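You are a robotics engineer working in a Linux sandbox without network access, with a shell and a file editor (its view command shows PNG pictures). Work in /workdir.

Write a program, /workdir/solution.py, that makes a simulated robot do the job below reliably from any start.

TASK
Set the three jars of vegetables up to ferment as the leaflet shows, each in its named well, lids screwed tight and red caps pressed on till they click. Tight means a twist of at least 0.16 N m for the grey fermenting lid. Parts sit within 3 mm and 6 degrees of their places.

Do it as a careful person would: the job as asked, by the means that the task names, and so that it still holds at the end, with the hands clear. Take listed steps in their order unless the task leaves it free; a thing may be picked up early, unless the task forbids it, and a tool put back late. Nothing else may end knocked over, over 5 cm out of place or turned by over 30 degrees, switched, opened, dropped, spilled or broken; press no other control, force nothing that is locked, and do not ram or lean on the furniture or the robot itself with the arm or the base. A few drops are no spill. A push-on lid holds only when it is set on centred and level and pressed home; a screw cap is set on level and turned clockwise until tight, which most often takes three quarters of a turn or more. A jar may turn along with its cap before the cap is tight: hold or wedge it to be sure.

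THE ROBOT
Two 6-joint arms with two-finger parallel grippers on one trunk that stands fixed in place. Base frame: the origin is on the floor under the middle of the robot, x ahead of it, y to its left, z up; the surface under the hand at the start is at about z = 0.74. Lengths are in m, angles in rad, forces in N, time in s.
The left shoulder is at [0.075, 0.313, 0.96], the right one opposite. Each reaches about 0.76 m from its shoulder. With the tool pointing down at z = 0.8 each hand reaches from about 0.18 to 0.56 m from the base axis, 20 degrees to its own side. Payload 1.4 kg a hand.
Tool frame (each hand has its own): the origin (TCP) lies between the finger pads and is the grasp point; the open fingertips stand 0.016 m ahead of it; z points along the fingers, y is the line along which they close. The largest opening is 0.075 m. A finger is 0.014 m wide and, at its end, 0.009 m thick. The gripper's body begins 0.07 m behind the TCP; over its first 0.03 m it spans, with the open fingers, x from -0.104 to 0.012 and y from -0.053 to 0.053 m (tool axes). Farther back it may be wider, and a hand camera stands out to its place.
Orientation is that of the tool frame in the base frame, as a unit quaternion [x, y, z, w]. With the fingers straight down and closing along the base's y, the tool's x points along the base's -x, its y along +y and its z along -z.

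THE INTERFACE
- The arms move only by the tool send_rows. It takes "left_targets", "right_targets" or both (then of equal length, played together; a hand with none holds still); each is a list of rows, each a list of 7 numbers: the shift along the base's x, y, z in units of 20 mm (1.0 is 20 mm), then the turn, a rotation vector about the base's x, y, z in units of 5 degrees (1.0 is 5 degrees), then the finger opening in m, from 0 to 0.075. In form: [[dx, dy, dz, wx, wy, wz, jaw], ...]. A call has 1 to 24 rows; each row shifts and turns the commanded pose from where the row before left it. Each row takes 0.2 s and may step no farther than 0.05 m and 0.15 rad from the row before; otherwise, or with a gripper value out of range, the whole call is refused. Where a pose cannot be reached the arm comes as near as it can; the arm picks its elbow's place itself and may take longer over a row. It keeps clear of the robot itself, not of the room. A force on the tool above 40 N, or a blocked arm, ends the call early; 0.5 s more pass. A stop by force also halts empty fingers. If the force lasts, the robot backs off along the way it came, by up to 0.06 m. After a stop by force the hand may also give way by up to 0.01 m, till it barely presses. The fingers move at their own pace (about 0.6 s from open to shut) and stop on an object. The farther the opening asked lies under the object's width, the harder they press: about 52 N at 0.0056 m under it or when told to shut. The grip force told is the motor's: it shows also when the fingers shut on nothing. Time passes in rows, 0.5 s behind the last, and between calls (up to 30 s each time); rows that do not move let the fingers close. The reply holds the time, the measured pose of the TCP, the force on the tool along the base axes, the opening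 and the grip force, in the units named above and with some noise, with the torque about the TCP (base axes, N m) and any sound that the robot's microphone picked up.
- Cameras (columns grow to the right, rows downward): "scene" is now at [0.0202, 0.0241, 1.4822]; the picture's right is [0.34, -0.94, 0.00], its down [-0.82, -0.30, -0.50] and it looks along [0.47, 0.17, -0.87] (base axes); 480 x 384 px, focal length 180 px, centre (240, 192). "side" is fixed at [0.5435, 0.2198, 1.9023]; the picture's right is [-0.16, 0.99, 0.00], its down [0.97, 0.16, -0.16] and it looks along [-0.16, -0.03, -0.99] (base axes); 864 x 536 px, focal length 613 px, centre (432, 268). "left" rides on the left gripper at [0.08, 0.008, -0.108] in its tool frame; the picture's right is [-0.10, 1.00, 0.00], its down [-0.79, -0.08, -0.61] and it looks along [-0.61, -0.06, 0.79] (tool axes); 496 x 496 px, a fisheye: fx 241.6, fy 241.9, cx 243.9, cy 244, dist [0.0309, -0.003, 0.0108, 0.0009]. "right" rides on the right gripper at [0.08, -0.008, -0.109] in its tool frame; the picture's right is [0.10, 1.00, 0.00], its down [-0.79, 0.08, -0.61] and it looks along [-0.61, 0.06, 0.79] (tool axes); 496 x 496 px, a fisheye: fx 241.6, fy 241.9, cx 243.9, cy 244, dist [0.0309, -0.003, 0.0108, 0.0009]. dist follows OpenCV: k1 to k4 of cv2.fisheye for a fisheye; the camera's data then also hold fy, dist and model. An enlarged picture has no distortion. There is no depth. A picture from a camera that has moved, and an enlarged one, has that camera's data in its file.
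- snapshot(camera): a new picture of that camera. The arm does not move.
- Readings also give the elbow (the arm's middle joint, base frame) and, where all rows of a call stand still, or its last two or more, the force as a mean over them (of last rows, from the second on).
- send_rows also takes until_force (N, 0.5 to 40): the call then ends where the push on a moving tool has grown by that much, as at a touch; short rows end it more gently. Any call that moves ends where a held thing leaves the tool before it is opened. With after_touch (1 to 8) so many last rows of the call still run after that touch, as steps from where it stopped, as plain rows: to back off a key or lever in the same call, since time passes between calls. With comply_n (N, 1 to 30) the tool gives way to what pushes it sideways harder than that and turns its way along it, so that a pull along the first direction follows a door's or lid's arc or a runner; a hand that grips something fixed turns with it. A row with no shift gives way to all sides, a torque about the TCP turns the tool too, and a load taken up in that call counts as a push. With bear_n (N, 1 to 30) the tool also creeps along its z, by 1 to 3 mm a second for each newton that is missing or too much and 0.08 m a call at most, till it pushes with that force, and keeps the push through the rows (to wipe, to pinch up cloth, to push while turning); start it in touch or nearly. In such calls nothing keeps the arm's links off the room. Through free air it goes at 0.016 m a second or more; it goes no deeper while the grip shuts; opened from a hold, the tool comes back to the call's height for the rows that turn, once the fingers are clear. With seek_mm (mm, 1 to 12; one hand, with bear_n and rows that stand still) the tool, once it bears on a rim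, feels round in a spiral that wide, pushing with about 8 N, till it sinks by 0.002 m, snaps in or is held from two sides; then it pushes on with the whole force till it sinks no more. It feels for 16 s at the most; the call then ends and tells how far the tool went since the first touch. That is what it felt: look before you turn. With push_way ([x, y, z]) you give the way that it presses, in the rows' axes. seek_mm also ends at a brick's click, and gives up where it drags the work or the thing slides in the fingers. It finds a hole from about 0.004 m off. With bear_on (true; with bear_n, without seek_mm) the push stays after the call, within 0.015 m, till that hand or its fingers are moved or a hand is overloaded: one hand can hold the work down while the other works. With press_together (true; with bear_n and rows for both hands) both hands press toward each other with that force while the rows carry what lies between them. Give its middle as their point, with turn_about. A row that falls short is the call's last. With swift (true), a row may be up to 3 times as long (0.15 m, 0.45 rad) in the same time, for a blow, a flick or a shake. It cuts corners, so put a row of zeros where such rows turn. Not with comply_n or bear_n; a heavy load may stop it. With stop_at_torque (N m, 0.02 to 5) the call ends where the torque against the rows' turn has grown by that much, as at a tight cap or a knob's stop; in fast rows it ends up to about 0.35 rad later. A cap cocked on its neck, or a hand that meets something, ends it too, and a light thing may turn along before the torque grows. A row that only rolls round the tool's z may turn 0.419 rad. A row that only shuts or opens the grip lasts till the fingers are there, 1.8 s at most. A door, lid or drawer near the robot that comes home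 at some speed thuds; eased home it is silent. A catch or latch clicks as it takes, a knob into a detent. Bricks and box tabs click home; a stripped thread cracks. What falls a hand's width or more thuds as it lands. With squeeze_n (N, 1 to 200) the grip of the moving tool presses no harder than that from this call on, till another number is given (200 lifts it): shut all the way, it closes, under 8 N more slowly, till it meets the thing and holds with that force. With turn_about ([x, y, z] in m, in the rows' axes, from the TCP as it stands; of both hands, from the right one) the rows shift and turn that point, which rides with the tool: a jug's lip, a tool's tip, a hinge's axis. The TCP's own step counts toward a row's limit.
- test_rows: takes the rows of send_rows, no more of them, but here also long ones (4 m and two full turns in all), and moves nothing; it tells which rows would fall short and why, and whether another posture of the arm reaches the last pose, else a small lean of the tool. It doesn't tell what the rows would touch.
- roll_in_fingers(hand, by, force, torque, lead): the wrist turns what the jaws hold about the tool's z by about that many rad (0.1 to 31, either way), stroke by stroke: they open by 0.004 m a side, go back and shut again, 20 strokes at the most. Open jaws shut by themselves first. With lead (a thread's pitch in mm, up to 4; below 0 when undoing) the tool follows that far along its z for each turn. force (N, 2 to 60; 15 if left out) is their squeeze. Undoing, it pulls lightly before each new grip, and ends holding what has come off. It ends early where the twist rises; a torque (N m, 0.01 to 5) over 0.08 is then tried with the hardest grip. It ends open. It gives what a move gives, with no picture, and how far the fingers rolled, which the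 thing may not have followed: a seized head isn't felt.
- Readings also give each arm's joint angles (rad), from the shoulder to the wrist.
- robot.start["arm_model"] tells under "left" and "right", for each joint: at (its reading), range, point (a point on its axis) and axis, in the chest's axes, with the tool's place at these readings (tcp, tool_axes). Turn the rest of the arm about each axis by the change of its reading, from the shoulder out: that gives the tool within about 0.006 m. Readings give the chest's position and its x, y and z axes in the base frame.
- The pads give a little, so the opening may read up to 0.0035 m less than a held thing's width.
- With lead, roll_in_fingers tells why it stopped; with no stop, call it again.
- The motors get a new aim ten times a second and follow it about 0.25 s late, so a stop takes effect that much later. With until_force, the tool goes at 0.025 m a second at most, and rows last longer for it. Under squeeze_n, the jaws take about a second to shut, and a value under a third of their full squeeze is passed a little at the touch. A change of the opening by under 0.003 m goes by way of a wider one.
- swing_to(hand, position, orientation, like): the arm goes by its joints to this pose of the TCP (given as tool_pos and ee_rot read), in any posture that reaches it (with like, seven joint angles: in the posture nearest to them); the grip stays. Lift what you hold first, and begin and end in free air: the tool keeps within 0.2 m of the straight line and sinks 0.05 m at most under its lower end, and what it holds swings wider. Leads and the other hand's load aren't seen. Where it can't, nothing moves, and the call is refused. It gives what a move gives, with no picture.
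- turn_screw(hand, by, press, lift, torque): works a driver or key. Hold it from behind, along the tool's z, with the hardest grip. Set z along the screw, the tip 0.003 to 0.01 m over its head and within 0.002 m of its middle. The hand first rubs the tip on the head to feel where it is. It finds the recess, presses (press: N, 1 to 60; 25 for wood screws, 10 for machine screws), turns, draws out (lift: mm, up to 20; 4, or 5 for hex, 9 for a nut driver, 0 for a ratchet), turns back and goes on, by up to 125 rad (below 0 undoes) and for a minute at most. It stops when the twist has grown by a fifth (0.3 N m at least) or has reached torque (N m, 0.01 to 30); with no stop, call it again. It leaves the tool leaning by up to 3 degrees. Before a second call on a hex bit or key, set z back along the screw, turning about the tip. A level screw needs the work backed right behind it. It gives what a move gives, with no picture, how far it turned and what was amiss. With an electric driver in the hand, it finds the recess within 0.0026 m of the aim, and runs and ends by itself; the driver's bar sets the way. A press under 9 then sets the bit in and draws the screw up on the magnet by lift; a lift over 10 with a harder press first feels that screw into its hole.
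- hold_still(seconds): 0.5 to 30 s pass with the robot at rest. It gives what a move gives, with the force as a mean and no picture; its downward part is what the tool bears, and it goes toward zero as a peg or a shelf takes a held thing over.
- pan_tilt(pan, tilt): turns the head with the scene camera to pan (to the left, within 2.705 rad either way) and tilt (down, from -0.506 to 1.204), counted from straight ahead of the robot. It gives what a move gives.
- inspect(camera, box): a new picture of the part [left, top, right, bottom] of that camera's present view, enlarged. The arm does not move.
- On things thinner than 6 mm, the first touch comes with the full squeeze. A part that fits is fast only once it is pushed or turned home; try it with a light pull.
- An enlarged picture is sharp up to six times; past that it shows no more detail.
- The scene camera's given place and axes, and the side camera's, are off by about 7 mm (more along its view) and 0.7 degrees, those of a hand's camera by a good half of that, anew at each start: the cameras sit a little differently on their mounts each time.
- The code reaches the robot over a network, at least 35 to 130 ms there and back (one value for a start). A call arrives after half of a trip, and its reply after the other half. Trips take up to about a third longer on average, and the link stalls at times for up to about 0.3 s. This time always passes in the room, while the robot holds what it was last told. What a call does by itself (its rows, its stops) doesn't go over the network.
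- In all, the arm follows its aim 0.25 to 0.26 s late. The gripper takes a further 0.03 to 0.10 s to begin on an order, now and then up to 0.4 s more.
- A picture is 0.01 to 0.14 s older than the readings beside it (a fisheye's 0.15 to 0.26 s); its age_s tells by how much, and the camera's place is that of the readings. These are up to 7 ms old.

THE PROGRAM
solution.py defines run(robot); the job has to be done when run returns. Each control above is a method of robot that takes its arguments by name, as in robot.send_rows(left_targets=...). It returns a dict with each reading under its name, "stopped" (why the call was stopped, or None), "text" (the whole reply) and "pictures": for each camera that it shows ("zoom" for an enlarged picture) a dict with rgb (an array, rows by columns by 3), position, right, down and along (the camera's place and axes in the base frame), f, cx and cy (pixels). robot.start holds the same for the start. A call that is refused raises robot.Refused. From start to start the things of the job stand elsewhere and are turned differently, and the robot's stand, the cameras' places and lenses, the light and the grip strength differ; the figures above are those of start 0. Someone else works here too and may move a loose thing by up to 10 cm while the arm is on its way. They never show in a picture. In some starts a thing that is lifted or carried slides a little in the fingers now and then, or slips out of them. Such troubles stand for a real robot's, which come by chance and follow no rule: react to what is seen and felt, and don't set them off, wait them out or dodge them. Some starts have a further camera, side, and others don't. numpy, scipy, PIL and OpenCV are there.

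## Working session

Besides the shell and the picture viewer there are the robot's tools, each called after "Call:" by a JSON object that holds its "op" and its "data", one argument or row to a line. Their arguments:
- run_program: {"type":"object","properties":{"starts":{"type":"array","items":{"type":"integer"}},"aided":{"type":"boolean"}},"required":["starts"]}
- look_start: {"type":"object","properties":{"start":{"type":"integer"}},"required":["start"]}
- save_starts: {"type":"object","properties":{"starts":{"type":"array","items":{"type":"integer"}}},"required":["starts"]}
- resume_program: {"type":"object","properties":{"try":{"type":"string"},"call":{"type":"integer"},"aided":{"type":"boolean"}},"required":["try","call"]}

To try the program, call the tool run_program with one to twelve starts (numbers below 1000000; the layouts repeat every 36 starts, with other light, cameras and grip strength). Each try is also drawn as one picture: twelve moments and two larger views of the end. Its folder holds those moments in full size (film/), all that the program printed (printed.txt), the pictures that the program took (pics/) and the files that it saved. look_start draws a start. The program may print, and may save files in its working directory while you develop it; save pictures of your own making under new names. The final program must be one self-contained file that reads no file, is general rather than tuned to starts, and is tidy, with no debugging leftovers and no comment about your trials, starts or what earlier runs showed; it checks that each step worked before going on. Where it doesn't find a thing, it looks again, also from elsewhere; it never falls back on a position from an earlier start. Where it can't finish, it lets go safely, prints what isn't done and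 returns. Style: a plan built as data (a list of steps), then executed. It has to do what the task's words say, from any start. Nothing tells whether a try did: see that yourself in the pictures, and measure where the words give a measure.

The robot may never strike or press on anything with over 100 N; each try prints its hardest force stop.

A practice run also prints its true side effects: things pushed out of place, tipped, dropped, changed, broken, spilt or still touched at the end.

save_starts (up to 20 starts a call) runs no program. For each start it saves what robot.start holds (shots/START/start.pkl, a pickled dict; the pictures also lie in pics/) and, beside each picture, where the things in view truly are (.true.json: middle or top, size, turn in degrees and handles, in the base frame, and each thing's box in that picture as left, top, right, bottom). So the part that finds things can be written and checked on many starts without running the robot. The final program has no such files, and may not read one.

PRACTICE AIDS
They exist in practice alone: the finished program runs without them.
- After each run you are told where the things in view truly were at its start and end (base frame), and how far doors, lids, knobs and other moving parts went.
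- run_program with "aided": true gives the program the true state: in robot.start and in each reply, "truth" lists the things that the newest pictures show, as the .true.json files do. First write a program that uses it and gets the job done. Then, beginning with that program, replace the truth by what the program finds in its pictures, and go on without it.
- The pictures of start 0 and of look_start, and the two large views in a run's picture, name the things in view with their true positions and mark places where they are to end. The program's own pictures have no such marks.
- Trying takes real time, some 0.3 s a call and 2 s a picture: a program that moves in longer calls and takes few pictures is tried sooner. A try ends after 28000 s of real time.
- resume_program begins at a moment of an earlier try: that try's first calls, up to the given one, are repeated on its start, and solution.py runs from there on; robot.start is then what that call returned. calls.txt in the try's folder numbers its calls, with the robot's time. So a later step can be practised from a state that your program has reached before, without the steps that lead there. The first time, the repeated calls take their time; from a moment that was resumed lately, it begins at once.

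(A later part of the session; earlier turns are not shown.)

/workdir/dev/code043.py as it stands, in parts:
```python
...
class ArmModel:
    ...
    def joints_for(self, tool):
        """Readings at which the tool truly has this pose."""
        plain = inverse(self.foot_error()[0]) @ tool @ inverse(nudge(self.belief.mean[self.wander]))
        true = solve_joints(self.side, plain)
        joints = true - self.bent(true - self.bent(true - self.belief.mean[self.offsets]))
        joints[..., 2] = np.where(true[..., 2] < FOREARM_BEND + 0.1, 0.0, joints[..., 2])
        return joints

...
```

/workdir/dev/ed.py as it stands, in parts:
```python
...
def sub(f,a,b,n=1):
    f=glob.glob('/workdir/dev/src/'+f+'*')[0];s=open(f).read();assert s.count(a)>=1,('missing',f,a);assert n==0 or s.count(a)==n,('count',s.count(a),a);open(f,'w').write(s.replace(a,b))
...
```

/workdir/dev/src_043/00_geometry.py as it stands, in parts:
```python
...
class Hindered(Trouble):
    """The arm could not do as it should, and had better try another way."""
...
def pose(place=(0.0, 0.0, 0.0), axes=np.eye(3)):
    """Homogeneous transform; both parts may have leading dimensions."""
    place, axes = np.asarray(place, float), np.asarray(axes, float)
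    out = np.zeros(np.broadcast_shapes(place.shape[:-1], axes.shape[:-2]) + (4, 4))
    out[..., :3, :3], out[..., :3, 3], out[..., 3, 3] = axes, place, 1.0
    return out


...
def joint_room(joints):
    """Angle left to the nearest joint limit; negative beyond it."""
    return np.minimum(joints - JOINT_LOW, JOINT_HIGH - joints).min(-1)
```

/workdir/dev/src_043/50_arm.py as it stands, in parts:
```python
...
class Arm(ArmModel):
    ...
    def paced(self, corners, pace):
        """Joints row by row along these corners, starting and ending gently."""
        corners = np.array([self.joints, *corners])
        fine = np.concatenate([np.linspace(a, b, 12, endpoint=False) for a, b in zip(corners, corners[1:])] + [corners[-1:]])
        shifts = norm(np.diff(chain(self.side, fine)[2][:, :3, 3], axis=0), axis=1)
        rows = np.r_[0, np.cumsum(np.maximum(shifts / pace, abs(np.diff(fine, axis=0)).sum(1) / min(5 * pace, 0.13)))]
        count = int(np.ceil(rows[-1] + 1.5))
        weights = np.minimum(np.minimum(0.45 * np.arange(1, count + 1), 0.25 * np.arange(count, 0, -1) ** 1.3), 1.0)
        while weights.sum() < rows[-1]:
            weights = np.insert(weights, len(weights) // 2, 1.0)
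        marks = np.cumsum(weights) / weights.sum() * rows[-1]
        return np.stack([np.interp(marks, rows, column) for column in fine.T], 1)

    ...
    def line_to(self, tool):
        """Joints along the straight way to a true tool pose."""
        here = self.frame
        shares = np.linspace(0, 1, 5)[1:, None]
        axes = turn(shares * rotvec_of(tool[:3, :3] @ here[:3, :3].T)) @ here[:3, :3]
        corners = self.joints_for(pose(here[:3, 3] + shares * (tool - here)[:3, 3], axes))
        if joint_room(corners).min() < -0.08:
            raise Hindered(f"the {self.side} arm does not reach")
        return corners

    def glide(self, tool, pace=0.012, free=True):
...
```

```bash
cd /workdir/dev && cat src/70_job.py | sed -n 330,660p
```

```text
            self.find_load(arm)
        arm.glide(raised(seated(0.0), 0.004))
        arm.settle(raised(seated(0.0), 0.004), in_grip(arm, 0), 3 * MM)
        for _ in range(3):
            over = (thing.frame - place)[2, 3]
            if over > 0.0005 and arm.felt()[0][2] < 6:
                arm.shift(-(over + 0.001) * UP, in_grip(arm, 0), free=False)
        self.sight.lay(thing, pose((thing.frame - place)[:3, 3] * [1, 1, 0]) @ place, 2)
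        self.let_go(arm, 0.02)
        arm.rise(arm.part.hover)
        if self.sight.peer(arm.side, [thing])[thing] is False:
            self.sight.lose(thing)
            raise Trouble(f"the {thing.kind} does not stay where it was set")

    def put_down(self, arm):
        """Sets what a hand holds on the handiest free spot, upright if that can be done and it was taken squarely."""
        thing, tilt = arm.held, tilt_of(arm)
        leans = (90,) if any(arm.part.askew) else (0, *thing.shape.falls)
        thing.strayed = True
        spots = self.planner.free_spots(thing, arm, arm, self.planner.obstacles(), np.fmod(tilt[0], np.pi / 2))

        def cost(place):
            spot = place[:3, 3]
            risk = 5 * lean(place) + 8 * max(0.12 - self.sight.inside_table(spot), 0) + norm((spot - thing.middle)[:2])
            return risk + self.planner.grasps(arm, thing, place, arm.part, tilt)[0][0]

        self.set_on_table(arm, min((pose(spot) @ stance for spot in spots for stance in stances(thing.shape, leans, 8)), key=cost))

    def hand_over(self, move):
        """Picks a fallen part up by its foot and lets the other hand take it by its top; gives that hand."""
        giver, thing, part = move.arm, move.thing, PARTS[move.thing.kind]
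        taker = next(arm for arm in self.arms.values() if arm is not giver)
        self.take_bearings(taker)
        self.pick(move)
        giver.rise(0.04)
        frame, grasp = self.planner.meeting(giver, taker)
        giver.travel(self.planner.route(giver, giver.joints_for(frame @ inverse(thing.frame) @ giver.frame)))
        self.sight.peer(giver.side, [thing])

        def reaching(distance):
            return thing.frame @ raised(grasp, distance)

        taker.jaw = part.opening
        taker.travel(self.planner.route(taker, taker.joints_for(reaching(STANDOFF))))
        self.sight.glance(taker.side)
        try:
            for distance in (part.hover, 0.003, 0.0):
                if not self.sight.peer(taker.side, [thing])[thing] and distance:
                    raise Trouble(f"the {thing.kind} is not to be seen in the other hand")
                taker.glide(reaching(distance))
                taker.settle(reaching(distance), GRASP_POINT, 1.5 * MM)
            self.take_up(taker, thing, part)
            self.let_go(giver, 0.02)
        finally:
            if not taker.held:
                taker.grip(part.opening)
            taker.glide(pose(STANDOFF * thing.frame[:3, 2]) @ taker.frame)
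        return taker

    def make_room(self, step):
        """Moves the parts that the hands could not get at once the jars and what goes on them stand in the way."""
        for thing in self.sight.things:
            for _ in range(3):
                move = thing.is_loose() and self.planner.way_out(thing)
                if move:
                    self.relocate(move)
                if not (move and move.part.drags):
                    break

    # ---- fitting

    def lower_in(self, arm, base, tool):
        """Lines the held part up over the mouth of its base and lowers it in, a little aside if it keeps catching."""
        thing, part, release = arm.held, arm.part, release_height(arm)
        over, inside = part.mouth + 0.004, max(part.mouth - 0.007, release)
        for aside in np.array([(0, 0, 0), (0, 0, 0), (2, 0, 0), (-2, 0, 0), (0, 2, 0), (0, -2, 0)]) * MM:
            aside = pose(carry(spin(tilt_and_heading(arm.frame)[1]), aside))
            arm.glide(aside @ tool(over))
            for _ in range(3):
                before = tool(over)
                self.sight.peer(arm.side, [base, thing])
                arm.settle(aside @ tool(over), in_grip(arm, 0), 1.1 * MM)
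                if norm(carry(tool(over) - before, in_grip(arm, 0))) < 1.5 * MM:
                    break
            for _ in range(2):
                arm.shift(carry(aside @ tool(inside) - arm.frame, in_grip(arm, 0)), in_grip(arm, 0), free=False)
                if seat_on(thing, base)[2] < inside + 0.002:
                    return arm.glide(aside @ tool(release), 0.006, free=False)
                if arm.felt()[0][2] > 6:
                    break
            self.sight.belief.loosen(base.part, spreads(0.6 * (base.kind == "jar"), 0, 0))
        if base.home:
            distrust_measures(base)
        raise Trouble(f"the {thing.kind} does not go onto the {base.kind}")

    def turning(self, arm, angle, level):
        """Joints that turn the held lid clockwise along its thread, by this angle or as far as they stay steady."""
        angles = np.arange(0, angle, TURN_STEP * np.sign(angle))
        axis = pose(arm.held.frame[:3, 3])
        path = arm.joints_for(raised(axis @ spin(-angles) @ inverse(axis) @ arm.frame, -THREAD_PITCH * angles / (2 * np.pi)))
        ease = self.planner.ease(arm, path, arm.held)
        return path[:1 + (ease[1:] > np.clip(ease[0], -0.35, level) - 0.04).cumprod().sum()]

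    def screw_down(self, arm, jar):
        """Turns the lid stroke by stroke until it is tight, pressing the jar into its well so that it stays."""
        turned, twists = 0.0, []
        for _ in range(20):
            grasp, level = self.planner.stroke(arm, arm.held)
            arm.rest()
            path, row = self.turning(arm, 3.6, level), 0
            while row + 1 < len(path) and not is_tight(twists):
                late = turned + row * TURN_STEP > 5 or max(twists, default=0) > TIGHT_TWIST / 2
                start, row = row, min(row + (5 if late else 10), len(path) - 1)
                arm.drive(path[start:row + 1], False, WEDGING_PRESS if late else 14.0)
                force, torque = arm.felt()
                if norm(force[:2]) > 13:
                    break
                twists.append(torque[2])
            arm.bear(0.0, path[row])
            turned += row * TURN_STEP
            if is_tight(twists):
                return
            if turned > 6 * np.pi:
                break
            self.regrip(arm, jar, grasp)
        raise Trouble("the lid does not get tight")

    def regrip(self, arm, jar, grasp):
        """Lets the lid go, turns the open hand back round it and takes it again."""
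        lid, part = arm.held, arm.part
        axis = pose(lid.frame[:3, 3])
        self.leave_on(lid, jar, seat_on(lid, jar)[2])
        self.let_go(arm, WIDE_OPEN)
        away = spin(-np.arctan2(*(axis[:3, 3] - ARM_FOOT[arm.side])[1::-1]))
        tilts, headings = np.linspace(tilt_and_heading(away @ arm.frame), tilt_and_heading(away @ grasp), 12).T
        arm.travel(arm.joints_for(axis @ inverse(away) @ part.held_at(headings, tilts)))
        self.sight.peer(arm.side, [lid])
        arm.settle(pose(lid.frame[:3, 3]) @ grasp, GRASP_POINT, 1.3 * MM)
        self.take_up(arm, lid, part)

    def drive_home(self, arm, base, tool):
        """Seats a part that has passed the mouth of its base: by screwing, by pressing or by centring it to drop."""
        thing, part, touching = arm.held, arm.part, arm.joints
        if thing.kind == "lid":
            arm.bear(part.press, touching)
            return self.screw_down(arm, base)
        if thing.kind == "cap":
            for force in (8.0, 14.0, 20.0, 26.0, 32.0):
                if not arm.clicked:
                    arm.bear(force, touching)
        elif part.press:
            for force in (part.press / 2, part.press):
                arm.bear(force, touching)
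        if part.press:
            arm.rest()
        release = release_height(arm)
        self.sight.peer(arm.side, [base, thing])
        if not part.press:
            for _ in range(2):
                arm.settle(tool(release), in_grip(arm, thing.shape.height / 2), 0.8 * MM)
        if seat_on(thing, base)[2] > release + 0.004:
            raise Trouble(f"the {thing.kind} does not go home")

    def base_of(self, kind, vegetable):
        onto = PARTS[kind].onto
        return self.sight.one("well", vegetable) if onto == "well" else self.sitting(onto, vegetable)

    def sitting(self, kind, vegetable):
        """The part of this kind that sits on a vegetable's stack, if there is one."""
        base = self.base_of(kind, vegetable)
        return next((thing for thing in self.sight.all(kind) if base and thing.parent is base), None)

    def fetch(self, step, base):
        """Takes the step's part in hand, by way of the table where no arm can do it all; gives that arm."""
        for _ in range(5):
            sitting = self.sitting(step.kind, step.vegetable)
            things = [sitting] if sitting else [thing for thing in self.sight.all(step.kind)
                                                if thing.is_loose() and thing.colour in (step.kind, step.vegetable)]
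            if not things:
                if step.tries % 3 == 2:
                    self.combed_for, self.sight.mirages = set(), []
                raise Trouble(f"no {step.kind} is to be seen")
            move = self.planner.best_move(things, base)
            if not np.isfinite(move.cost):
                break
            if move.place is None and move.part is PARTS[step.kind]:
                self.pick(move)
                return move.arm
            self.relocate(move)
        raise Trouble(f"no {step.kind} is within reach")

    def fit(self, step):
        """Puts one part in its place."""
        base = self.last_base = self.base_of(step.kind, step.vegetable)
        arm = self.busy_arm() or self.fetch(step, base)
        thing, part, arm.clicked = arm.held, arm.part, False
        if is_inside(thing, base):
            tool = holding_for(arm, lambda: base.frame, inverse(base.frame) @ arm.frame)
            if thing.kind == "lid":
                arm.drive(self.turning(arm, -0.9, 0.0), False, 14.0)
        else:
            if not self.lift(arm):
                raise Moved(f"the {thing.kind} has slid in the fingers")
            cost, grasps = self.planner.fittings(arm, thing, base, tilt_of(arm))
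            if not np.isfinite(cost[0]):
                raise Trouble(f"the {thing.kind} cannot be fitted as it is held")
            tool = holding_for(arm, lambda: base.frame, grasps[0])
            self.go_over(arm, lambda: tool(part.mouth + 0.025), base)
            self.check_base(arm, base)
            self.lower_in(arm, base, tool)
        self.drive_home(arm, base, tool)
        self.leave_on(thing, base, part.seat)
        thing.home = thing.kind == "float"
        self.let_go(arm, part.wider)
        arm.rise(part.hover + 0.01)
        self.check_seat(arm, thing, base, strict=step.tries < self.MOST_TRIES / 2)
        if thing.kind == "cap" and not arm.clicked and step.tries < 3:
            thing.home = False
            raise Moved("the cap did not click")

    # ---- going through the plan

    def busy_arm(self):
        return next((arm for arm in self.arms.values() if arm.held), None)

    def free_hand(self, arm):
        """Finds out what a hand still holds, leaves a part that is in its place there, and draws the hand up."""
        thing, base = arm.held, self.last_base
        if thing:
            arm.grip(0.0)
            if arm.opening < 0.003:
                self.sight.lose(thing)
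                self.last_aim = arm.held = None
            elif base and base.is_known() and base.kind == arm.part.onto and arm.part.press and is_inside(thing, base):
                arm.rest()
                self.leave_on(thing, base, seat_on(thing, base)[2])
                arm.held = None
        if not arm.held and not arm.jaw and arm.opening > 0.003 and arm.part:
            arm.grip(min(arm.opening + arm.part.wider, WIDE_OPEN))
        arm.rise(0.045)

    def recover(self, tries):
        """After trouble: takes the hands out of the work and, if they are empty, looks everything over."""
        trouble, self.trouble = self.trouble, None
        for arm in self.arms.values():
            if not arm.parked:
                self.free_hand(arm)
        if isinstance(trouble, Hindered) and self.last_aim:
            self.planner.grudges.append(self.last_aim)
        self.fumbles += 1
        self.sight.unsettle(0.3 * np.clip(tries - 1, 0, 2))
        if not self.busy_arm() and self.sight.one("well").known:
            self.look_round()

    def is_done(self, step):
        if not step.kind:
            return step.done
        thing = self.sitting(step.kind, step.vegetable)
        return bool(thing and thing.home)

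    def next_step(self, plan):
        """The first step that is still to do and can be done: all that comes before it on its jar is done."""
        given_up = set()
        for step in plan:
            if not self.is_done(step) and step.vegetable not in given_up:
                if step.tries < self.MOST_TRIES:
                    return step
                if not self.sight.one("well").known:
                    break
                given_up |= {step.vegetable} - {""}
        return None

    def attempt(self, step):
        step.tries += 1
        try:
            if self.trouble:
                self.recover(step.tries - 1)
                step.tries -= 1
                return
            arm = self.busy_arm()
            if arm and (arm.part != PARTS.get(step.kind) or arm.held.colour not in (step.kind, step.vegetable) or self.fumbles > 1):
                self.put_down(arm)
            getattr(self, step.action)(step)
            step.done, self.planner.grudges = True, []
        except Exception as trouble:
            print(f"{step}: {trouble}")
            self.trouble = None if isinstance(trouble, Moved) else trouble

    def finish(self):
        """Sets down what is still held and takes the hands clear."""
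        for arm in self.arms.values():
            for _ in range(3):
                try:
                    if self.trouble and not arm.parked:
                        self.free_hand(arm)
                    if arm.held:
                        self.put_down(arm)
                    self.park(arm)
                    break
                except Exception as trouble:
                    print(f"clearing the {arm.side} hand: {trouble}")
                    self.trouble = trouble


def run(robot):
    plan, worker = make_plan(), Worker(robot)
    while step := worker.next_step(plan):
        worker.attempt(step)
    worker.finish()
    undone = [str(step) for step in plan if step.kind and not worker.is_done(step)]
    print("Not done: " + ", ".join(undone) if undone else "All three jars are set up.")
```

```bash
cd /workdir/dev && cat src/60_planner.py
```

```text
# ---------------------------------------------------------------------------- planning

# Balls (x, y, z, radius) in mm that fill out a finger, and the rest of the hand with its camera.
FINGER_BALLS = ((3, 3.5, 12.5, 3.5), (-3, 3.5, 12.5, 3.5), (2.5, 4, 3, 4), (-6, 4, 3, 4), (-14, 4, 3, 4), (2, 4.5, -9, 4.5),
                (-11, 4.5, -9, 4.5), (-24, 4.5, -9, 4.5), (0, 7, -22, 7), (-19, 7, -22, 7), (-39, 6, -22, 6), (-3, 10, -36, 10),
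                (-25, 10, -36, 10), (-47, 9, -36, 9), (-68, 7, -36, 7), (-7, 15, -52, 15), (-35, 15, -52, 15),
                (-64, 14, -54, 14), (-93, 12, -56, 12))
HAND_BALLS = (*((x, y, -74, 18) for x in (-88, -60, -32, -5) for y in (-38, -13, 13, 38)), (-44, 0, -110, 31), (-44, 0, -140, 31),
              (-44, 0, -175, 36), (5, 0, -122, 14), (30, 0, -122, 12), (55, 0, -122, 12), (83, 0, -123, 18))


def hand_balls(opening):
    """Centres and radii of the balls that fill out a hand, in its tool frame."""
    fingers, rest = np.array(FINGER_BALLS), np.array(HAND_BALLS) * MM
    centres = np.r_[on_finger(fingers[:, :3], opening, 1), on_finger(fingers[:, :3], opening, -1), rest[:, :3]]
    return centres, np.r_[np.tile(fingers[:, 3] * MM, 2), rest[:, 3]]


def room_from_robot(side, points):
    """Distance from points to the shelf that carries the arms and to the foot of this arm."""
    x, y, z = np.moveaxis(points, -1, 0)
    shelf = np.stack([x - 0.172, abs(y) - 0.44, abs(z - 0.849) - 0.019], -1)
    foot = np.stack([np.hypot(x - ARM_FOOT[side][0], y - ARM_FOOT[side][1]) - 0.068, abs(z - 0.96) - 0.1], -1)
    return np.minimum(*(norm(over.clip(0), axis=-1) + over.max(-1).clip(None, 0) for over in (shelf, foot)))


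@dataclass(frozen=True)
class Part:
    """How one kind of part is held and where it goes; heights are in the frame of what it goes onto."""
    kind: str
    onto: str
    width: float          # between the fingers
    grasp: float          # height of the grasp point on the part
    mouth: float          # where its foot first meets what it goes onto
    release: float        # where its foot is when it is pressed or let go
    seat: float           # where its foot ends up
    leeway: float         # how freely the hand may lean while it fits the part
    press: float          # force that seats it; none if it is let go just over its place
    wider: float          # how far the fingers open to let it go
    play: tuple           # how closely it then sits: across and up in mm, tilt in degrees
    slack: float = 0.02   # how much wider than the part the fingers come in
    short: float = 0.0    # how far the grasp point stays short of the part's axis
    low: bool = False     # whether it is held by its foot, for the other hand to take it over
    drags: bool = False   # whether it is not held at all, but drawn along under the shut fingertips
    endwise: bool = False  # whether the hand comes at it along the fingers, not from above
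    askew: tuple = (0,)   # degrees by which the pads may meet it aslant, turning it as they shut
    rolls: tuple = (0, 14, -14)                # degrees that the hand may come round a part that lies
    tilts: tuple = tuple(range(-60, 81, 5))    # degrees between the fingers and its axis

    @property
    def opening(self):
        return 0.0 if self.drags else min(self.width + self.slack, WIDE_OPEN)

    @property
    def hover(self):
        """How far over its grasp the open hand is clear of the part."""
        return np.clip(SHAPES[self.kind].height - self.grasp, 0.016, 0.031 if self.low or self.endwise else None) + 0.024

    def backed(self, tool, distance):
        """A grasping pose, drawn back the way that the hand comes."""
        return tool @ raised(np.eye(4), -distance) if self.endwise else raised(tool, distance)

    def held_at(self, heading, tilt, askew=0.0):
        """The tool's pose in the frame of the part that it holds."""
        axes = turn(np.multiply.outer(askew, [1, 0, 0])) @ pointing(0.0, tilt)
        return spin(heading) @ pose([-self.short, 0, self.grasp], axes) @ pose(-GRASP_POINT)


PARTS = {part.kind: part for part in (
    Part("jar", "well", 0.0573, 0.062, 0.0177, 0.0, 0.0, 40 * DEG, 4.0, 0.015, (1.2, 0.3, 0.2)),
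    Part("weight", "jar", 0.0137, 0.025, 0.105, 0.076, 0.072, 20 * DEG, 0.0, 0.005, (1.0, 1.0, 1.0)),
    Part("lid", "jar", 0.0594, 0.009, 0.105, 0.095, 0.092, 15 * DEG, 8.0, 0.015, (0.4, 1.0, 0.4)),
    Part("airlock", "lid", 0.0338, 0.054, 0.028, 0.015, 0.013, 18 * DEG, 15.0, 0.015, (0.5, 1.5, 1.0)),
    Part("float", "airlock", 0.021, 0.026, 0.068, 0.050, 0.025, 30 * DEG, 0.0, 0.008, (1.5, 1.0, 1.0)),
    Part("cap", "airlock", 0.0408, 0.0085, 0.068, 0.061, 0.059, 20 * DEG, 20.0, 0.015, (0.5, 1.5, 1.0)))}
# At the end of its reach, the arm takes a part high up and with the very tips, just to bring it nearer.
FAR_GRIPS = [replace(PARTS[kind], **{"short": 0.005, "tilts": tuple(np.arange(40, 81, 1.5)), **grip}) for kind, grip in (
    ("jar", {"grasp": 0.078}), ("weight", {}), ("lid", {"width": 0.022, "grasp": 0.024}), ("float", {}), ("cap", {}),
    ("airlock", {"grasp": 0.067, "short": 0.006, "tilts": tuple(np.arange(50, 76, 0.75))}),
    ("airlock", {"grasp": 0.052, "short": -0.005, "slack": 0.03, "askew": (36, -36)}))]
# If the part lies, the arm takes it by the nearer end.
FOOT_FIRST, TOP_FIRST = tuple(range(110, 161, 3)), tuple(range(-70, -19, 3))
END_GRIPS = [replace(PARTS[kind], **{"endwise": True, "slack": 0.05, "askew": (0, 15, -15, 30, -30), **grip}) for kind, grip in (
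    ("airlock", {"tilts": FOOT_FIRST, "grasp": 0.005, "width": 0.008, "slack": 0.015, "rolls": tuple(range(-48, 49, 12))}),
    ("airlock", {"tilts": TOP_FIRST, "grasp": 0.058}),
    ("float", {"tilts": FOOT_FIRST, "grasp": 0.012}), ("float", {"tilts": TOP_FIRST, "grasp": 0.018}))]
# Beyond that, it presses on a low part this far short of its axis and this high, and draws it along.
DRAG_POINTS = {"weight": (0.013, 0.0113), "lid": (0.021, 0.0153), "float": (0.0, 0.03), "cap": (0.011, 0.012)}
DRAG_PRESS = 3.0
LOW_GRIPS = {kind: replace(PARTS[kind], low=True, slack=0.013, tilts=(*range(-175, -69, 7), *range(70, 176, 7)), **grip)
             for kind, grip in (("jar", {"grasp": 0.03}), ("weight", {"width": 0.041, "grasp": 0.005}), ("lid", {"grasp": 0.007}),
                                ("airlock", {"grasp": 0.028}), ("float", {"grasp": 0.007}), ("cap", {"grasp": 0.0035}))}
HAND = Shape(0.0, bodies=((45, -30, 17), (112, -215, -30)))
WINDOW_FRAME = 0.028   # how far it may stand out over the table's far edge
STANDOFF = 0.09        # from where a hand reaches for what the other one holds
THREAD_PITCH, TURN_STEP = 0.003, 0.09
TIGHT_TWIST = 0.3      # as read, with the wrist's own friction in it
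WEDGING_PRESS = 30.0   # keeps a jar from turning with its lid
BEST_TILT = 14 * DEG


def tilt_and_heading(tool):
    """What pointing() would need to give these tool axes."""
    return np.arctan2(-tool[2, 0], -tool[2, 2]), np.arctan2(-tool[0, 1], tool[1, 1])


def is_far(thing):
    return min(norm((thing.middle - foot)[:2]) for foot in ARM_FOOT.values()) > 0.67


@dataclass
class Move:
    """One carrying of a part: by which arm, held how, and to which pose on the table, if not home."""
    cost: float
    arm: Arm
    thing: Thing
    part: Part
    grasp: np.ndarray
    place: np.ndarray = None


class Planner:
    """Chooses grasps and ways that reach and keep clear of all that is known."""

    FAR = 0.06

    def __init__(self, sight):
        self.sight, self.grudges = sight, []

    def obstacles(self, *but):
        return [(thing.shape, frame) for thing, frame in self.sight.placed()
                if thing not in but and thing.kind != "well" and not thing.in_hand()]

    def obstacles_later(self, thing):
        """What will stand in the way when it is a thing's turn."""
        kinds = list(PARTS)[:list(PARTS).index(thing.kind) + 1]
        obstacles = self.obstacles(thing, *(other for kind in kinds[:-1] for other in self.sight.all(kind)))
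        for well in self.sight.all("well"):
            frames = {"well": well.frame}
            for kind in kinds:
                frames[kind] = raised(frames[PARTS[kind].onto], PARTS[kind].seat)
                obstacles.append((SHAPES[kind], frames[kind]))
        return obstacles

    def gaps(self, arm, joints, opening, obstacles, load=None, press=0.0):
        """The least room round hand, arm and load at each of these joints; the robot must be clear of the command, too."""
        links, tool = arm.links_at(joints)
        balls, sizes = hand_balls(opening)
        load = np.zeros((0, 3)) if load is None else load
        centres = np.r_[balls, load]
        commands = [joints, joints + arm.straining(joints, press)] if press else [joints]
        from_robot = room_from_robot(arm.side, carry(chain(arm.side, np.array(commands))[2], centres)).min(0) - 0.005
        motor = links[:, 4] + 0.06 * chain(arm.side, joints)[1][:, 4]
        forearm = np.linspace(links[:, 3], links[:, 2], 7, axis=1)
        centres = np.concatenate([carry(tool, centres), motor[:, None], forearm], 1)
        radii = np.r_[sizes, np.zeros(len(load)), np.full(8, 0.037)]
        at_tips = np.r_[balls[:, 2] > 0, np.zeros(len(load) + 8)]
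        far_edge = self.sight.table[np.argsort(self.sight.table[:, 0])[2:]]
        over = centres[..., 2] - TABLE_Z - radii
        wall = np.interp(centres[..., 1], *far_edge[np.argsort(far_edge[:, 1])].T[::-1]) - centres[..., 0]
        wall -= np.interp(over, [0.05, 0.08], [-0.01, WINDOW_FRAME])
        room = np.minimum(over + 0.008 * at_tips * (over > 0), wall - radii).clip(None, self.FAR)
        room[:, :-8] = np.minimum(room[:, :-8], from_robot - radii[:-8])
        for shape, frame in obstacles:
            hull = carry(frame, hull_of(shape))
            low, high = hull.min(0) - self.FAR, hull.max(0) + self.FAR
            near = (centres[..., 2] < high[2]) & (abs(centres[..., 0] - (low[0] + high[0]) / 2) < (high[0] - low[0]) / 2) \
                & (abs(centres[..., 1] - (low[1] + high[1]) / 2) < (high[1] - low[1]) / 2)
            distance = shape_distance(shape, carry(inverse(frame), centres[near])) - radii[np.nonzero(near)[1]]
            room[near] = np.minimum(room[near], distance)
        return room.min(1)

    def costs(self, arm, tools, heights, opening, obstacles, fold=0.0, press=0.0, backed=raised):
        """What it costs to have the tool at these poses and these heights over them; inf where it can't.

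        An arm whose elbow folds by less than fold is unsteady.
        """
        joints = arm.joints_for(backed(tools[..., None, :, :], heights))
        room = joint_room(joints).min(-1)
        cost = 6 * (0.15 - room).clip(0) + 0.12 * abs(joints[..., 0, 4:]).sum(-1)
        cost += 10 * (fold + FOREARM_BEND - joints[..., 0, 2]).clip(0) ** 2
        if press:
            cost += 6 * (0.03 - joint_room(joints[..., 0, :] + arm.straining(joints[..., 0, :], press))).clip(0)
        for side, tool in self.grudges:
            apart = norm((tools - tool)[..., :3, :] * [[1.3, 1.3, 1.3, 30], [1.3, 1.3, 1.3, 30], [1.3, 1.3, 1.3, 0]], axis=(-2, -1))
            cost += 2.0 * np.exp(-apart ** 2) * (side == arm.side)
        cost[room < 0] = np.inf
        able = np.isfinite(cost)
        if able.any():
            gap = self.gaps(arm, joints[able].reshape(-1, 6), opening, obstacles, press=press).reshape(-1, len(heights)).min(1)
            cost[able] += np.where(gap > 1.5 * MM, 1.5 * (1 - gap / 0.012).clip(0) ** 2, np.inf)
        return cost

    @staticmethod
    def headings(arm, frame, rolls=(0,)):
        """Headings round a part, in its frame, from which the fingers close about level."""
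        if abs(frame[2, 2]) < 0.94:
            return np.arctan2(frame[2, 1], frame[2, 0]) + np.radians(grid([0, 180], rolls).sum(1))
        away = frame[:3, :3].T @ (frame[:3, 3] - ARM_FOOT[arm.side]) * frame[2, 2]
        return np.arctan2(away[1], away[0]) + np.radians([0, 7, -7, *range(15, 136, 15), *range(-15, -136, -15)])

    def grasps(self, arm, thing, frame, part=None, tilts=None, obstacles=None):
        """For each tilt, the cost and the grasp that are best to take a thing from this pose or leave it there."""
        part = part or PARTS[thing.kind]
        tilts, askew = (np.radians(part.tilts), np.radians(part.askew)) if tilts is None else (tilts, np.zeros(1))
        heading, askew = grid(self.headings(arm, frame, part.rolls), askew).T
        grasps, heights = part.held_at(heading, tilts[:, None], askew), np.linspace(0, part.hover, 3)
        obstacles = (obstacles or self.obstacles(thing)) + [(thing.shape, frame)] * part.endwise
        cost = self.costs(arm, frame @ grasps, heights, part.opening, obstacles, 0.65, backed=part.backed)
        cost += 2 * abs((frame @ grasps)[..., 2, 1]) + 4 * askew ** 2
        best = np.arange(len(tilts)), cost.argmin(1)
        leans = np.arcsin(np.clip(-(frame @ grasps[best])[:, 2, 0], -1, 1))
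        return cost[best] + ((leans - BEST_TILT) / (70 * DEG)) ** 2, grasps[best]

    def fittings(self, arm, thing, base, tilts=None):
        """For each tilt, the cost and the grasp that are best to fit a part onto its base."""
        part = PARTS[thing.kind]
        tilts = np.radians(part.tilts) if tilts is None else tilts
        grasps = part.held_at(self.headings(arm, base.frame)[None], tilts[:, None])
        low = max(part.release, part.mouth - part.grasp + 0.014)
        heights = np.array([low, (low + part.mouth) / 2 + 0.012, part.mouth + 0.025])
        opening = min(part.width + 0.012, WIDE_OPEN)
        cost = self.costs(arm, base.frame @ grasps, heights, opening, self.obstacles(thing), 1.0, part.press)
        best = np.arange(len(tilts)), cost.argmin(1)
        return cost[best] + ((tilts - BEST_TILT) / part.leeway) ** 2, grasps[best]

    def ease(self, arm, joints, lid):
        """How far a hand on a lid is from a joint's end, a stretched elbow or a neighbour; it is steady above zero."""
        room = np.minimum(joint_room(joints), joint_room(joints + arm.straining(joints, WEDGING_PRESS)) + 0.03)
        gaps = self.gaps(arm, joints, WIDE_OPEN, self.obstacles(lid), press=WEDGING_PRESS)
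        return np.min([3 * (room - 0.08), joints[:, 2] - FOREARM_BEND - 0.65, 100 * (gaps - 0.003)], 0)

    def stroke(self, arm, lid):
        """The grasp from which the hand can turn a lid the farthest clockwise, and the least ease on that way."""
        away = lid.frame[:3, 3] - ARM_FOOT[arm.side]
        headings = np.arctan2(away[1], away[0]) - span(100 * DEG, 10 * DEG)
        tilts = np.radians([8, 14, 20, 26, 32, 38, 44])
        grasps = PARTS["lid"].held_at(headings[None], tilts[:, None])
        ease = self.ease(arm, arm.joints_for(pose(lid.frame[:3, 3]) @ grasps).reshape(-1, 6), lid).reshape(len(tilts), -1)
        level = min(max(ease[:, first:first + 7].min(1).max() for first in range(len(headings) - 6)), 0.0)
        if level < -0.35:
            raise Trouble("there is no room to turn the lid")
        widths = np.stack([(ease[:, first:] >= level).cumprod(1).sum(1) for first in range(len(headings))], 1)
        merit = widths * (1 - abs(tilts[:, None] - BEST_TILT))
        return grasps.reshape(-1, 4, 4)[merit.argmax()], level

    def free_spots(self, thing, taker, giver, obstacles, tilt=0.0):
        """Free spots of the table, those first that the taker and the giver, leaning so, reach most easily."""
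        spots = self.sight.table_points(0.015, 0.05)
        away = [(spots - ARM_FOOT[arm.side]) * [1, 1, 0] for arm in (taker, giver)]
        before = spots - 0.15 * unit(away[1]) + (0.08 * np.cos(tilt) - 0.03) * UP
        room, camera_room = np.min([shape_distance(shape, carry(inverse(frame), np.r_[spots + 0.01 * UP, before]))
                                    for shape, frame in obstacles], 0).reshape(2, -1)
        room -= thing.shape.bodies[-1][0] * MM
        cost = 25 * (0.07 - room).clip(0) + 6 * (abs(norm(away[0], axis=1) - 0.41) - 0.07).clip(0)
        cost += 3 * (abs(norm(away[1], axis=1) - 0.4 - 0.15 * tilt) - 0.08).clip(0)
        cost += 60 * (0.035 - camera_room).clip(0) * (tilt > 0.7)
        cost += 10 * (0.28 - spots[:, 0]).clip(0) + 0.5 * norm(spots - thing.middle, axis=1)
        chosen = []
        for index in np.argsort(cost):
            if room[index] > 0.022 and len(chosen) < 8 and all(norm(spots[index] - spot) > 0.05 for spot in chosen):
                chosen.append(spots[index])
        return chosen

    def relays(self, giver, thing, part, picks, taker, onward=0.0, later=()):
        """Moves that take a thing, with these costs and grasps, to spots where the taker can get it."""
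        easiest = picks[1][picks[0].argmin()]
        if any(part.askew):
            yield Move(picks[0].min() + 4, giver, thing, part, easiest)
            return
        tilt = tilt_and_heading(easiest)[0]
        for spot in self.free_spots(thing, taker, giver, self.obstacles(thing) + list(later), tilt):
            again = (self.grasps(taker, thing, pose(spot), obstacles=later)[0] + onward).min()
            there = picks[0] + self.grasps(giver, thing, pose(spot), part)[0]
            yield Move(there.min() + again, giver, thing, part, picks[1][there.argmin()], pose(spot))

    @staticmethod
    def takeovers(holding, part):
        """Grasps that take a part from a hand that holds it so, and what their closeness to that hand costs."""
        usual = PARTS[part.kind]
        grasps = usual.held_at(*grid(np.arange(0, 360, 30) * DEG, np.array([0, 15, 30]) * DEG).T)
        (held, radii), (coming, _) = hand_balls(part.opening), hand_balls(usual.opening)
        coming = carry(raised(grasps[:, None], np.array([0, 0.012, 0.03])), coming)
        gaps = (norm(coming[..., None, :] - carry(holding, held), axis=-1) - radii - radii[:, None]).min((1, 2, 3))
        return np.where(gaps > 2 * MM, 3 * (1 - gaps / 0.012).clip(0) ** 2, np.inf), grasps

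    def meeting(self, giver, taker):
        """A pose in the air for the part that the giver holds, and the grasp with which the taker gets it there."""
        holding, obstacles = inverse(giver.held.frame) @ giver.frame, self.obstacles()
        closeness, grasps = self.takeovers(holding, giver.part)
        toward = np.sign(ARM_FOOT[taker.side][1]) * np.radians([60, 90, 120, 150])
        heading, tilt, twirl = grid(toward, np.radians([30, 60, 90, 120]), np.arange(0, 360, 30) * DEG).T
        axes = spin(heading) @ pose(axes=turn(tilt[:, None] * [0, 1, 0])) @ spin(twirl)
        frames = (pose(grid([0.3, 0.38], [-0.1, 0, 0.1], [0.94, 1.0, 1.07]))[:, None] @ axes).reshape(-1, 4, 4)
        giving = joint_room(giver.joints_for(frames @ holding))
        frames, giving = frames[giving > 0.1], giving[giving > 0.1]
        ways = raised(grasps[:, None], np.array([0, STANDOFF]))
        room = np.minimum(joint_room(taker.joints_for(frames[:, None, None] @ ways)).min(-1), giving[:, None])
        which, way = np.unravel_index(np.argsort(closeness - 3 * room, axis=None)[:400], room.shape)
        cost = closeness[way] + self.costs(giver, frames[which] @ holding, np.array([-0.03, 0]), giver.part.opening, obstacles, 0.8)
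        cost += self.costs(taker, frames[which, None] @ ways[way], np.array([-0.03, 0]), WIDE_OPEN, obstacles, 0.8).mean(1)
        if not np.isfinite(cost).any():
            raise Trouble(f"the hands cannot meet round the {giver.held.kind}")
        return frames[which[cost.argmin()]], grasps[way[cost.argmin()]]

    def rescue(self, arm, thing):
        """The move that takes a fallen part up by its foot, for the other hand to take it over."""
        part = LOW_GRIPS[thing.kind]
        cost, grasps = self.grasps(arm, thing, thing.frame, part)
        cost += [self.takeovers(grasp, part)[0].min() if np.isfinite(able) else 0 for able, grasp in zip(cost, grasps)]
        return Move(cost.min() + 3, arm, thing, part, grasps[cost.argmin()])

    def drag(self, arm, thing):
        """The move that draws a part nearer under the shut fingertips of a hand on its side; one that lies, lengthwise."""
        frame, obstacles = thing.frame, self.obstacles(thing)
        outward = spin(np.arctan2(*(thing.middle - ARM_FOOT[arm.side])[1::-1]))
        if lean(frame) < 1:
            short, height = DRAG_POINTS[thing.kind]
            touch = pose(frame[:3, 3]) @ outward @ pose([-short, 0, height + 0.008])
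            angles = np.arange(-50, 51, 25) * DEG
        else:
            radius, bottom, top = np.array(thing.shape.bodies[-1]) * MM
            touch = pose(carry(frame, (bottom + top) / 2 * UP) + (radius + 0.008) * UP) @ outward
            along = (inverse(outward) @ frame)[:2, 2]
            angles = [np.arctan2(*(along * np.sign(along[0]))[::-1])]
        heading, tilt, roll = grid(np.arange(-32, 33, 8), np.arange(46, 79, 2), [-90, -75, -60, -45, 45, 60, 75, 90]).T * DEG
        tools = touch @ pose(axes=pointing(heading, tilt)) @ spin(roll) @ pose(-GRASP_POINT)
        cost = self.costs(arm, tools, np.array([-0.006, 0.02, 0.04]), 0.0, obstacles, 0.8)
        tools, cost = tools[np.argsort(cost)[:60]], np.sort(cost)[:60]
        length, angle = grid([0.03, 0.05, 0.07], angles).T
        ways = carry(outward, -length[:, None] * np.c_[np.cos(angle), np.sin(angle), 0 * angle])
        stages = np.linspace(ways / 5, ways, 5, axis=1)
        swept = carry(frame, hull_of(thing.shape)) + stages[:, :, None]
        room = np.min([shape_distance(shape, carry(inverse(at), swept)).min(2) for shape, at in obstacles], 0)
        ends = np.where(room.min(1) > 0.004, 40 * (0.035 - room[:, -1]).clip(0) + abs(angle), np.inf)
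        ends += 30 * (norm((thing.middle + ways - ARM_FOOT[arm.side])[:, :2], axis=1) - 0.63).clip(0)
        on_the_way = self.costs(arm, pose(stages)[:, :, None] @ tools, np.array([-0.006, 0.04]), 0.0, obstacles)
        cost = cost + ends[:, None] + on_the_way.max(1)
        way, tool = np.unravel_index(cost.argmin(), cost.shape)
        part = replace(PARTS[thing.kind], grasp=thing.shape.height, drags=True)
        return Move(cost.min() + 4, arm, thing, part, inverse(frame) @ tools[tool], pose(ways[way]) @ frame)

    def drags(self, things):
        """The moves that draw those of these things nearer which are far from both arms."""
        return [self.drag(arm, thing) for thing in things for arm in self.sight.arms.values()
                if is_far(thing) and (thing.kind in DRAG_POINTS if lean(thing.frame) < 1 else thing.kind in ("airlock", "float"))
                and lean(thing.frame) < 1.75]

    def picks(self, thing, obstacles=None):
        """For each arm and each grip that may suit a thing: the costs and the grasps to take it."""
        found, part = {}, PARTS[thing.kind]
        for arm in self.sight.arms.values() if lean(thing.frame) < 1.75 else ():
            found[arm, thing, part] = self.grasps(arm, thing, thing.frame, part, None, obstacles)
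            for grip in FAR_GRIPS if lean(thing.frame) < 1 else END_GRIPS:
                if grip.kind == thing.kind and found[arm, thing, part][0].min() > 2.0:
                    cost, grasps = self.grasps(arm, thing, thing.frame, grip, None, obstacles)
                    found[arm, thing, grip] = cost + 0.7, grasps
        return found

    def clearings(self, thing):
        """The moves that take away a loose part which keeps the hands from a thing."""
        loose = [other for other in self.sight.things if other.is_loose()]
        for (arm, _, grip), (cost, grasps) in self.picks(thing, self.obstacles(*loose)).items():
            tool = thing.frame @ grasps[[cost.argmin()]]
            for other in loose if np.isfinite(cost.min()) else ():
                if other is not thing and np.isinf(self.costs(arm, tool, np.zeros(1), grip.opening, [(other.shape, other.frame)])):
                    for way, pick in self.picks(other).items():
                        yield from self.relays(*way, pick, self.sight.arms["left"], cost.min() + 4)

    def best_move(self, things, base):
        """The easiest next move toward having one of these like things on the base."""
        arms, part = list(self.sight.arms.values()), PARTS[things[0].kind]
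        fits = {arm: self.fittings(arm, things[0], base) for arm in arms}
        taker = min(arms, key=lambda arm: fits[arm][0].min())
        if things[0].parent is base:
            cost, grasps = fits[taker]
            return Move(cost.min(), taker, things[0], part, grasps[cost.argmin()])
        picks = {way: pick for thing in things for way, pick in self.picks(thing).items()}
        moves = [self.rescue(arm, thing) for thing in things for arm in arms if lean(thing.frame) > 1]
        for (arm, thing, grip), (cost, grasps) in picks.items():
            if grip is part:
                both = cost + fits[arm][0]
                moves.append(Move(both.min(), arm, thing, part, grasps[both.argmin()]))
        onward = fits[taker][0] + 1.0 + 0.6 * (part.kind == "airlock")
        for way, pick in sorted(picks.items(), key=lambda entry: entry[1][0].min()):
            if pick[0].min() + onward.min() < min(move.cost for move in moves):
                moves += self.relays(*way, pick, taker, onward)
        if min(move.cost for move in moves) > 5:
            moves += self.drags(things)
        if min(move.cost for move in moves) == np.inf:
            moves += [move for thing in things for move in self.clearings(thing)]
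        return min(moves, key=lambda move: move.cost)

    def way_out(self, thing):
        """A move that takes a thing from where it is far off or the growing stacks would hem it in, if it needs one."""
        arms, later = list(self.sight.arms.values()), self.obstacles_later(thing)
        places = pose(0.009 * np.array(ring(1, 0, 4))) @ thing.frame
        hemmed, place = max(((min(self.grasps(arm, thing, place, obstacles=later)[0].min() for arm in arms), place)
                             for place in places), key=lambda entry: entry[0])
        now = min(self.grasps(arm, thing, place)[0].min() for arm in arms)
        if hemmed < 1.6 or now + 0.8 >= hemmed and not is_far(thing):
            return None
        moves = [move for way, pick in self.picks(thing).items() if pick[0].min() < hemmed - 0.8
                 for move in self.relays(*way, pick, self.sight.arms["left"], later=later)]
        if min((move.cost for move in moves), default=np.inf) > 5:
            moves += self.drags([thing])
        return min((move for move in moves if move.cost < hemmed), key=lambda move: move.cost, default=None)

    def viewpoint(self, point, arms):
        """One of these arms and a pose of its tool from which the hand's camera looks down on a point of the table."""
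        best = np.inf, None, None
        for arm in arms:
            tilts = np.radians([15, 25, 5, 35, 45, -5, -15])
            tools = pose(point, pointing(self.headings(arm, pose(point))[None], tilts[:, None])) @ pose(-0.2 * UP)
            cost = self.costs(arm, tools, np.array([-0.02, 0.0]), WIDE_OPEN, self.obstacles(), 0.5) + abs(tilts[:, None] - BEST_TILT)
            best = min(best, (cost.min(), arm, tools.reshape(-1, 4, 4)[cost.argmin()]), key=lambda choice: choice[0])
        return best[1:]

    def route(self, arm, goal, tolerance=0.016):
        """Corners of a way to these joints that keeps clear, rising and drawing in as needed."""
        obstacles, opening, load = self.obstacles(), max(arm.opening, arm.jaw), None
        for other in self.sight.arms.values():
            if other is not arm and not other.parked:
                obstacles += [(HAND, other.frame)] + ([(other.held.shape, other.held.frame)] if other.held else [])
        if arm.held:
            load = carry(inverse(arm.frame) @ arm.held.frame, hull_of(arm.held.shape))
        ends = np.array([arm.joints, goal])
        end_gaps = self.gaps(arm, ends, opening, obstacles, load)
        end_tools = arm.links_at(ends)[1]
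        wanted = 0.022 + (0.0 if arm.side in self.sight.aimed else 0.03)

        def lack(start, end):
            joints = np.linspace(start, end, int(abs(end - start).max() / 0.035) + 3)
            tools = arm.links_at(joints)[1]
            gone = norm(tools[:, None, :3, 3] - end_tools[:, :3, 3], axis=2)
            need = np.minimum((end_gaps - 0.002 + 0.2 * gone).min(1), wanted)
            spill = 0.0
            if arm.held and arm.held.kind == "jar":
                seat = inverse(arm.frame) @ arm.held.frame
                spill = 0.1 * (lean(tools @ seat).max() - lean(end_tools @ seat).max() - 0.2)
            return max((need - self.gaps(arm, joints, opening, obstacles, load)).max(), spill, 0.0)

        def lifts(end, tool):
            inward = unit((ARM_FOOT[arm.side] - tool[:3, 3]) * [1, 1, 0])
            steps = grid([0.03, 0.06, 0.1, 0.14, 0.19], [0, 0.05, 0.1, 0.17]) @ np.array([UP, inward])
            joints = arm.joints_for(pose(steps) @ tool)
            able = joint_room(joints) > 0.02
            return [(0.0, 0.0, end)] + [(lack(end, lift), norm(step), lift) for lift, step in zip(joints[able], steps[able])]

        pairs = itertools.product(*(lifts(end, tool) for end, tool in zip(ends, end_tools)))
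        best = np.inf, None
        for up, down in sorted(pairs, key=lambda pair: 50 * max(pair[0][0], pair[1][0]) + pair[0][1] + pair[1][1]):
            if max(up[0], down[0]) < best[0]:
                best = min(best, (max(up[0], down[0], lack(up[2], down[2])), [up[2], down[2], goal]), key=lambda way: way[0])
            if best[0] < 0.001:
                break
        if best[0] > tolerance:
            raise Hindered(f"the {arm.side} arm finds no clear way")
        return best[1]
```

```bash
cd /workdir/dev && cat > /tmp/e.py <<'EOF'
from ed import *
sub("50", '''        corners = self.joints_for(pose(here[:3, 3] + shares * (tool - here)[:3, 3], axes))
        if joint_room(corners).min() < -0.08:
            raise Hindered(f"the {self.side} arm does not reach")
        return corners
''', '''        return self.joints_for(pose(here[:3, 3] + shares * (tool - here)[:3, 3], axes))
''')
sub("50", '''        corners = np.array([self.joints, *corners])
''', '''        if joint_room(np.array(corners)).min() < -0.08:
            raise Hindered(f"the {self.side} arm does not reach")
        corners = np.array([self.joints, *corners])
''')
EOF
PYTHONPATH=.:$PYTHONPATH python /tmp/e.py; diff src/50_arm.py src_043/50_arm.py; cat src/00_geometry.py
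```

```text
60,61d59
<         if joint_room(np.array(corners)).min() < -0.08:
<             raise Hindered(f"the {self.side} arm does not reach")
117c115,118
<         return self.joints_for(pose(here[:3, 3] + shares * (tool - here)[:3, 3], axes))
---
>         corners = self.joints_for(pose(here[:3, 3] + shares * (tool - here)[:3, 3], axes))
>         if joint_room(corners).min() < -0.08:
>             raise Hindered(f"the {self.side} arm does not reach")
>         return corners
"""Sets three jars of vegetables up to ferment: jars, weights, lids, airlocks, floats, caps.

Things are found by fitting their outlines to the pictures. One Kalman filter holds their poses
together with the errors of the arms and of the cameras' mounts, so that each look serves both.
The job itself is the list of steps from make_plan(), which run() carries out.
"""
import contextlib
import copy
import itertools
from dataclasses import dataclass, replace

import cv2
import numpy as np
from numpy.linalg import norm
from scipy.spatial.transform import Rotation

MM = 1e-3
DEG = np.pi / 180
TABLE_Z, TABLE_SIZE = 0.74, np.array([0.55, 1.17])
UP = np.array([0.0, 0.0, 1.0])


class Trouble(Exception):
    """A step did not go as it should; the text says what was seen or felt."""


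class Moved(Trouble):
    """Something is not where it was, but its new place is known."""


class Hindered(Trouble):
    """The arm could not do as it should, and had better try another way."""


# ---------------------------------------------------------------------------- geometry

def unit(v):
    return v / (norm(v, axis=-1, keepdims=True) + 1e-12)


def pose(place=(0.0, 0.0, 0.0), axes=np.eye(3)):
    """Homogeneous transform; both parts may have leading dimensions."""
    place, axes = np.asarray(place, float), np.asarray(axes, float)
    out = np.zeros(np.broadcast_shapes(place.shape[:-1], axes.shape[:-2]) + (4, 4))
    out[..., :3, :3], out[..., :3, 3], out[..., 3, 3] = axes, place, 1.0
    return out


def turn(rotvec):
    rotvec = np.asarray(rotvec, float)
    return Rotation.from_rotvec(rotvec.reshape(-1, 3)).as_matrix().reshape(rotvec.shape + (3,))


def rotvec_of(axes):
    return Rotation.from_matrix(axes).as_rotvec()


def nudge(twist):
    """Transform for a small shift and turn."""
    return pose(twist[..., :3], turn(twist[..., 3:]))


def spin(angle):
    return pose(axes=turn(np.asarray(angle, float)[..., None] * UP))


def inverse(frame):
    axes = np.swapaxes(frame[..., :3, :3], -1, -2)
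    return pose(-(axes @ frame[..., :3, 3:])[..., 0], axes)


def carry(frame, points):
    """Points (rows) given in a frame, expressed outside it."""
    if frame.ndim == 2:
        return points @ frame[:3, :3].T + frame[:3, 3]
    rows = frame[..., :3, :].reshape(-1, 4) @ np.c_[points, np.ones(len(points))].T
    return np.swapaxes(rows.reshape(frame.shape[:-2] + (3, len(points))), -1, -2)


def adjoint(frame):
    """Matrix that expresses a twist given in a frame outside it."""
    axes = frame[:3, :3]
    return np.block([[axes, np.cross(frame[:3, 3], axes.T).T], [np.zeros((3, 3)), axes]])


def lean(frame):
    """Angle between a frame's z and the vertical."""
    return np.arccos(np.clip(frame[..., 2, 2], -1, 1))


def raised(frame, height):
    return pose(np.asarray(height, float)[..., None] * UP) @ frame


def grid(*ranges):
    return np.stack(np.meshgrid(*ranges, indexing="ij"), -1).reshape(-1, len(ranges))


def span(half, step):
    count = int(np.ceil(half / step))
    return np.arange(-count, count + 1) * step


def pointing(heading, tilt):
    """Tool axes with the fingers leaning by tilt from straight down toward heading."""
    lean_axes = turn(np.asarray(tilt, float)[..., None] * np.array([0.0, -1.0, 0.0]))
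    return spin(heading)[..., :3, :3] @ lean_axes @ np.diag([-1.0, 1.0, -1.0])


# ---------------------------------------------------------------------------- kinematics

UPPER_ARM, FOREARM, FOREARM_BEND = 0.264, np.hypot(0.245, 0.06), np.arctan2(0.06, 0.245)
SHOULDER_OUT, WRIST_LINK = 0.02, 0.074
WRIST_IN_TOOL = np.array([-0.0439, 0.0, -0.1663])
ARM_FOOT = {"left": np.array([0.06, 0.3, 0.96]), "right": np.array([0.06, -0.3, 0.96])}
# Joints as used here: swing, shoulder, elbow, wrist pitch, wrist yaw, roll, alike for both arms.
JOINT_LOW = np.array([-2.5, -1.5, FOREARM_BEND + 0.39, -1.5, -1.35, -2.02])
JOINT_HIGH = np.array([2.5, 2.02, 2.9, 1.5, 1.35, 2.02])
JOINT_SPARE = np.array([0.08, 0.036, 0.08, 0.036, 0.18, 0.036])    # how far these limits may be overstepped


def chain(side, joints):
    """A point on each joint's axis, those axes and the tool's pose."""
    swing, shoulder, elbow, bend, yaw, roll = np.moveaxis(joints[..., None], -2, 0)
    out = np.concatenate([np.cos(swing), np.sin(swing), 0 * swing], -1)
    across = np.cross(UP, out)
    fore, pitch = shoulder + elbow - FOREARM_BEND, shoulder + elbow + bend - np.pi / 2
    link = np.cos(pitch) * out - np.sin(pitch) * UP
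    back = -np.sin(pitch) * out - np.cos(pitch) * UP
    z = np.cos(yaw) * link + np.sin(yaw) * across
    x = np.cos(roll) * back + np.sin(roll) * np.cross(z, back)
    steps = [ARM_FOOT[side] + 0 * out, SHOULDER_OUT * out,
             UPPER_ARM * (np.sin(shoulder) * out + np.cos(shoulder) * UP),
             FOREARM * (np.sin(fore) * out + np.cos(fore) * UP), WRIST_LINK * link, 0 * out]
    points = np.cumsum(np.stack(steps, -2), -2)
    axes = np.stack([UP + 0 * out, across, across, across, -back, z], -2)
    tool = np.stack([x, np.cross(z, x), z], -1)
    return points, axes, pose(points[..., 5, :] - tool @ WRIST_IN_TOOL, tool)


def solve_joints(side, tool):
    """Joints for a tool pose; the elbow is straight where the pose is too far."""
    x, z = tool[..., :3, 0], tool[..., :3, 2]
    wrist = tool[..., :3, 3] + tool[..., :3, :3] @ WRIST_IN_TOOL - ARM_FOOT[side]
    swing = np.arctan2(wrist[..., 1], wrist[..., 0])
    out = np.stack([np.cos(swing), np.sin(swing), 0 * swing], -1)
    pitch = np.arctan2(-z[..., 2], (z * out).sum(-1))
    yaw = np.arcsin(np.clip((z * np.cross(UP, out)).sum(-1), -1, 1))
    ahead = (wrist * out).sum(-1) - SHOULDER_OUT - WRIST_LINK * np.cos(pitch)
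    above = wrist[..., 2] + WRIST_LINK * np.sin(pitch)
    fold = np.arccos(np.clip((ahead ** 2 + above ** 2 - UPPER_ARM ** 2 - FOREARM ** 2)
                             / (2 * UPPER_ARM * FOREARM), -1, 1))
    shoulder = np.arctan2(ahead, above) - np.arctan2(FOREARM * np.sin(fold), UPPER_ARM + FOREARM * np.cos(fold))
    elbow = fold + FOREARM_BEND
    back = -np.sin(pitch)[..., None] * out - np.cos(pitch)[..., None] * UP
    roll = np.arctan2((x * np.cross(z, back)).sum(-1), (x * back).sum(-1))
    return np.stack([swing, shoulder, elbow, pitch - shoulder - elbow + np.pi / 2, yaw, roll], -1)


def joint_room(joints):
    """Angle left to the nearest joint limit; negative beyond it."""
    return np.minimum(joints - JOINT_LOW, JOINT_HIGH - joints).min(-1)
```

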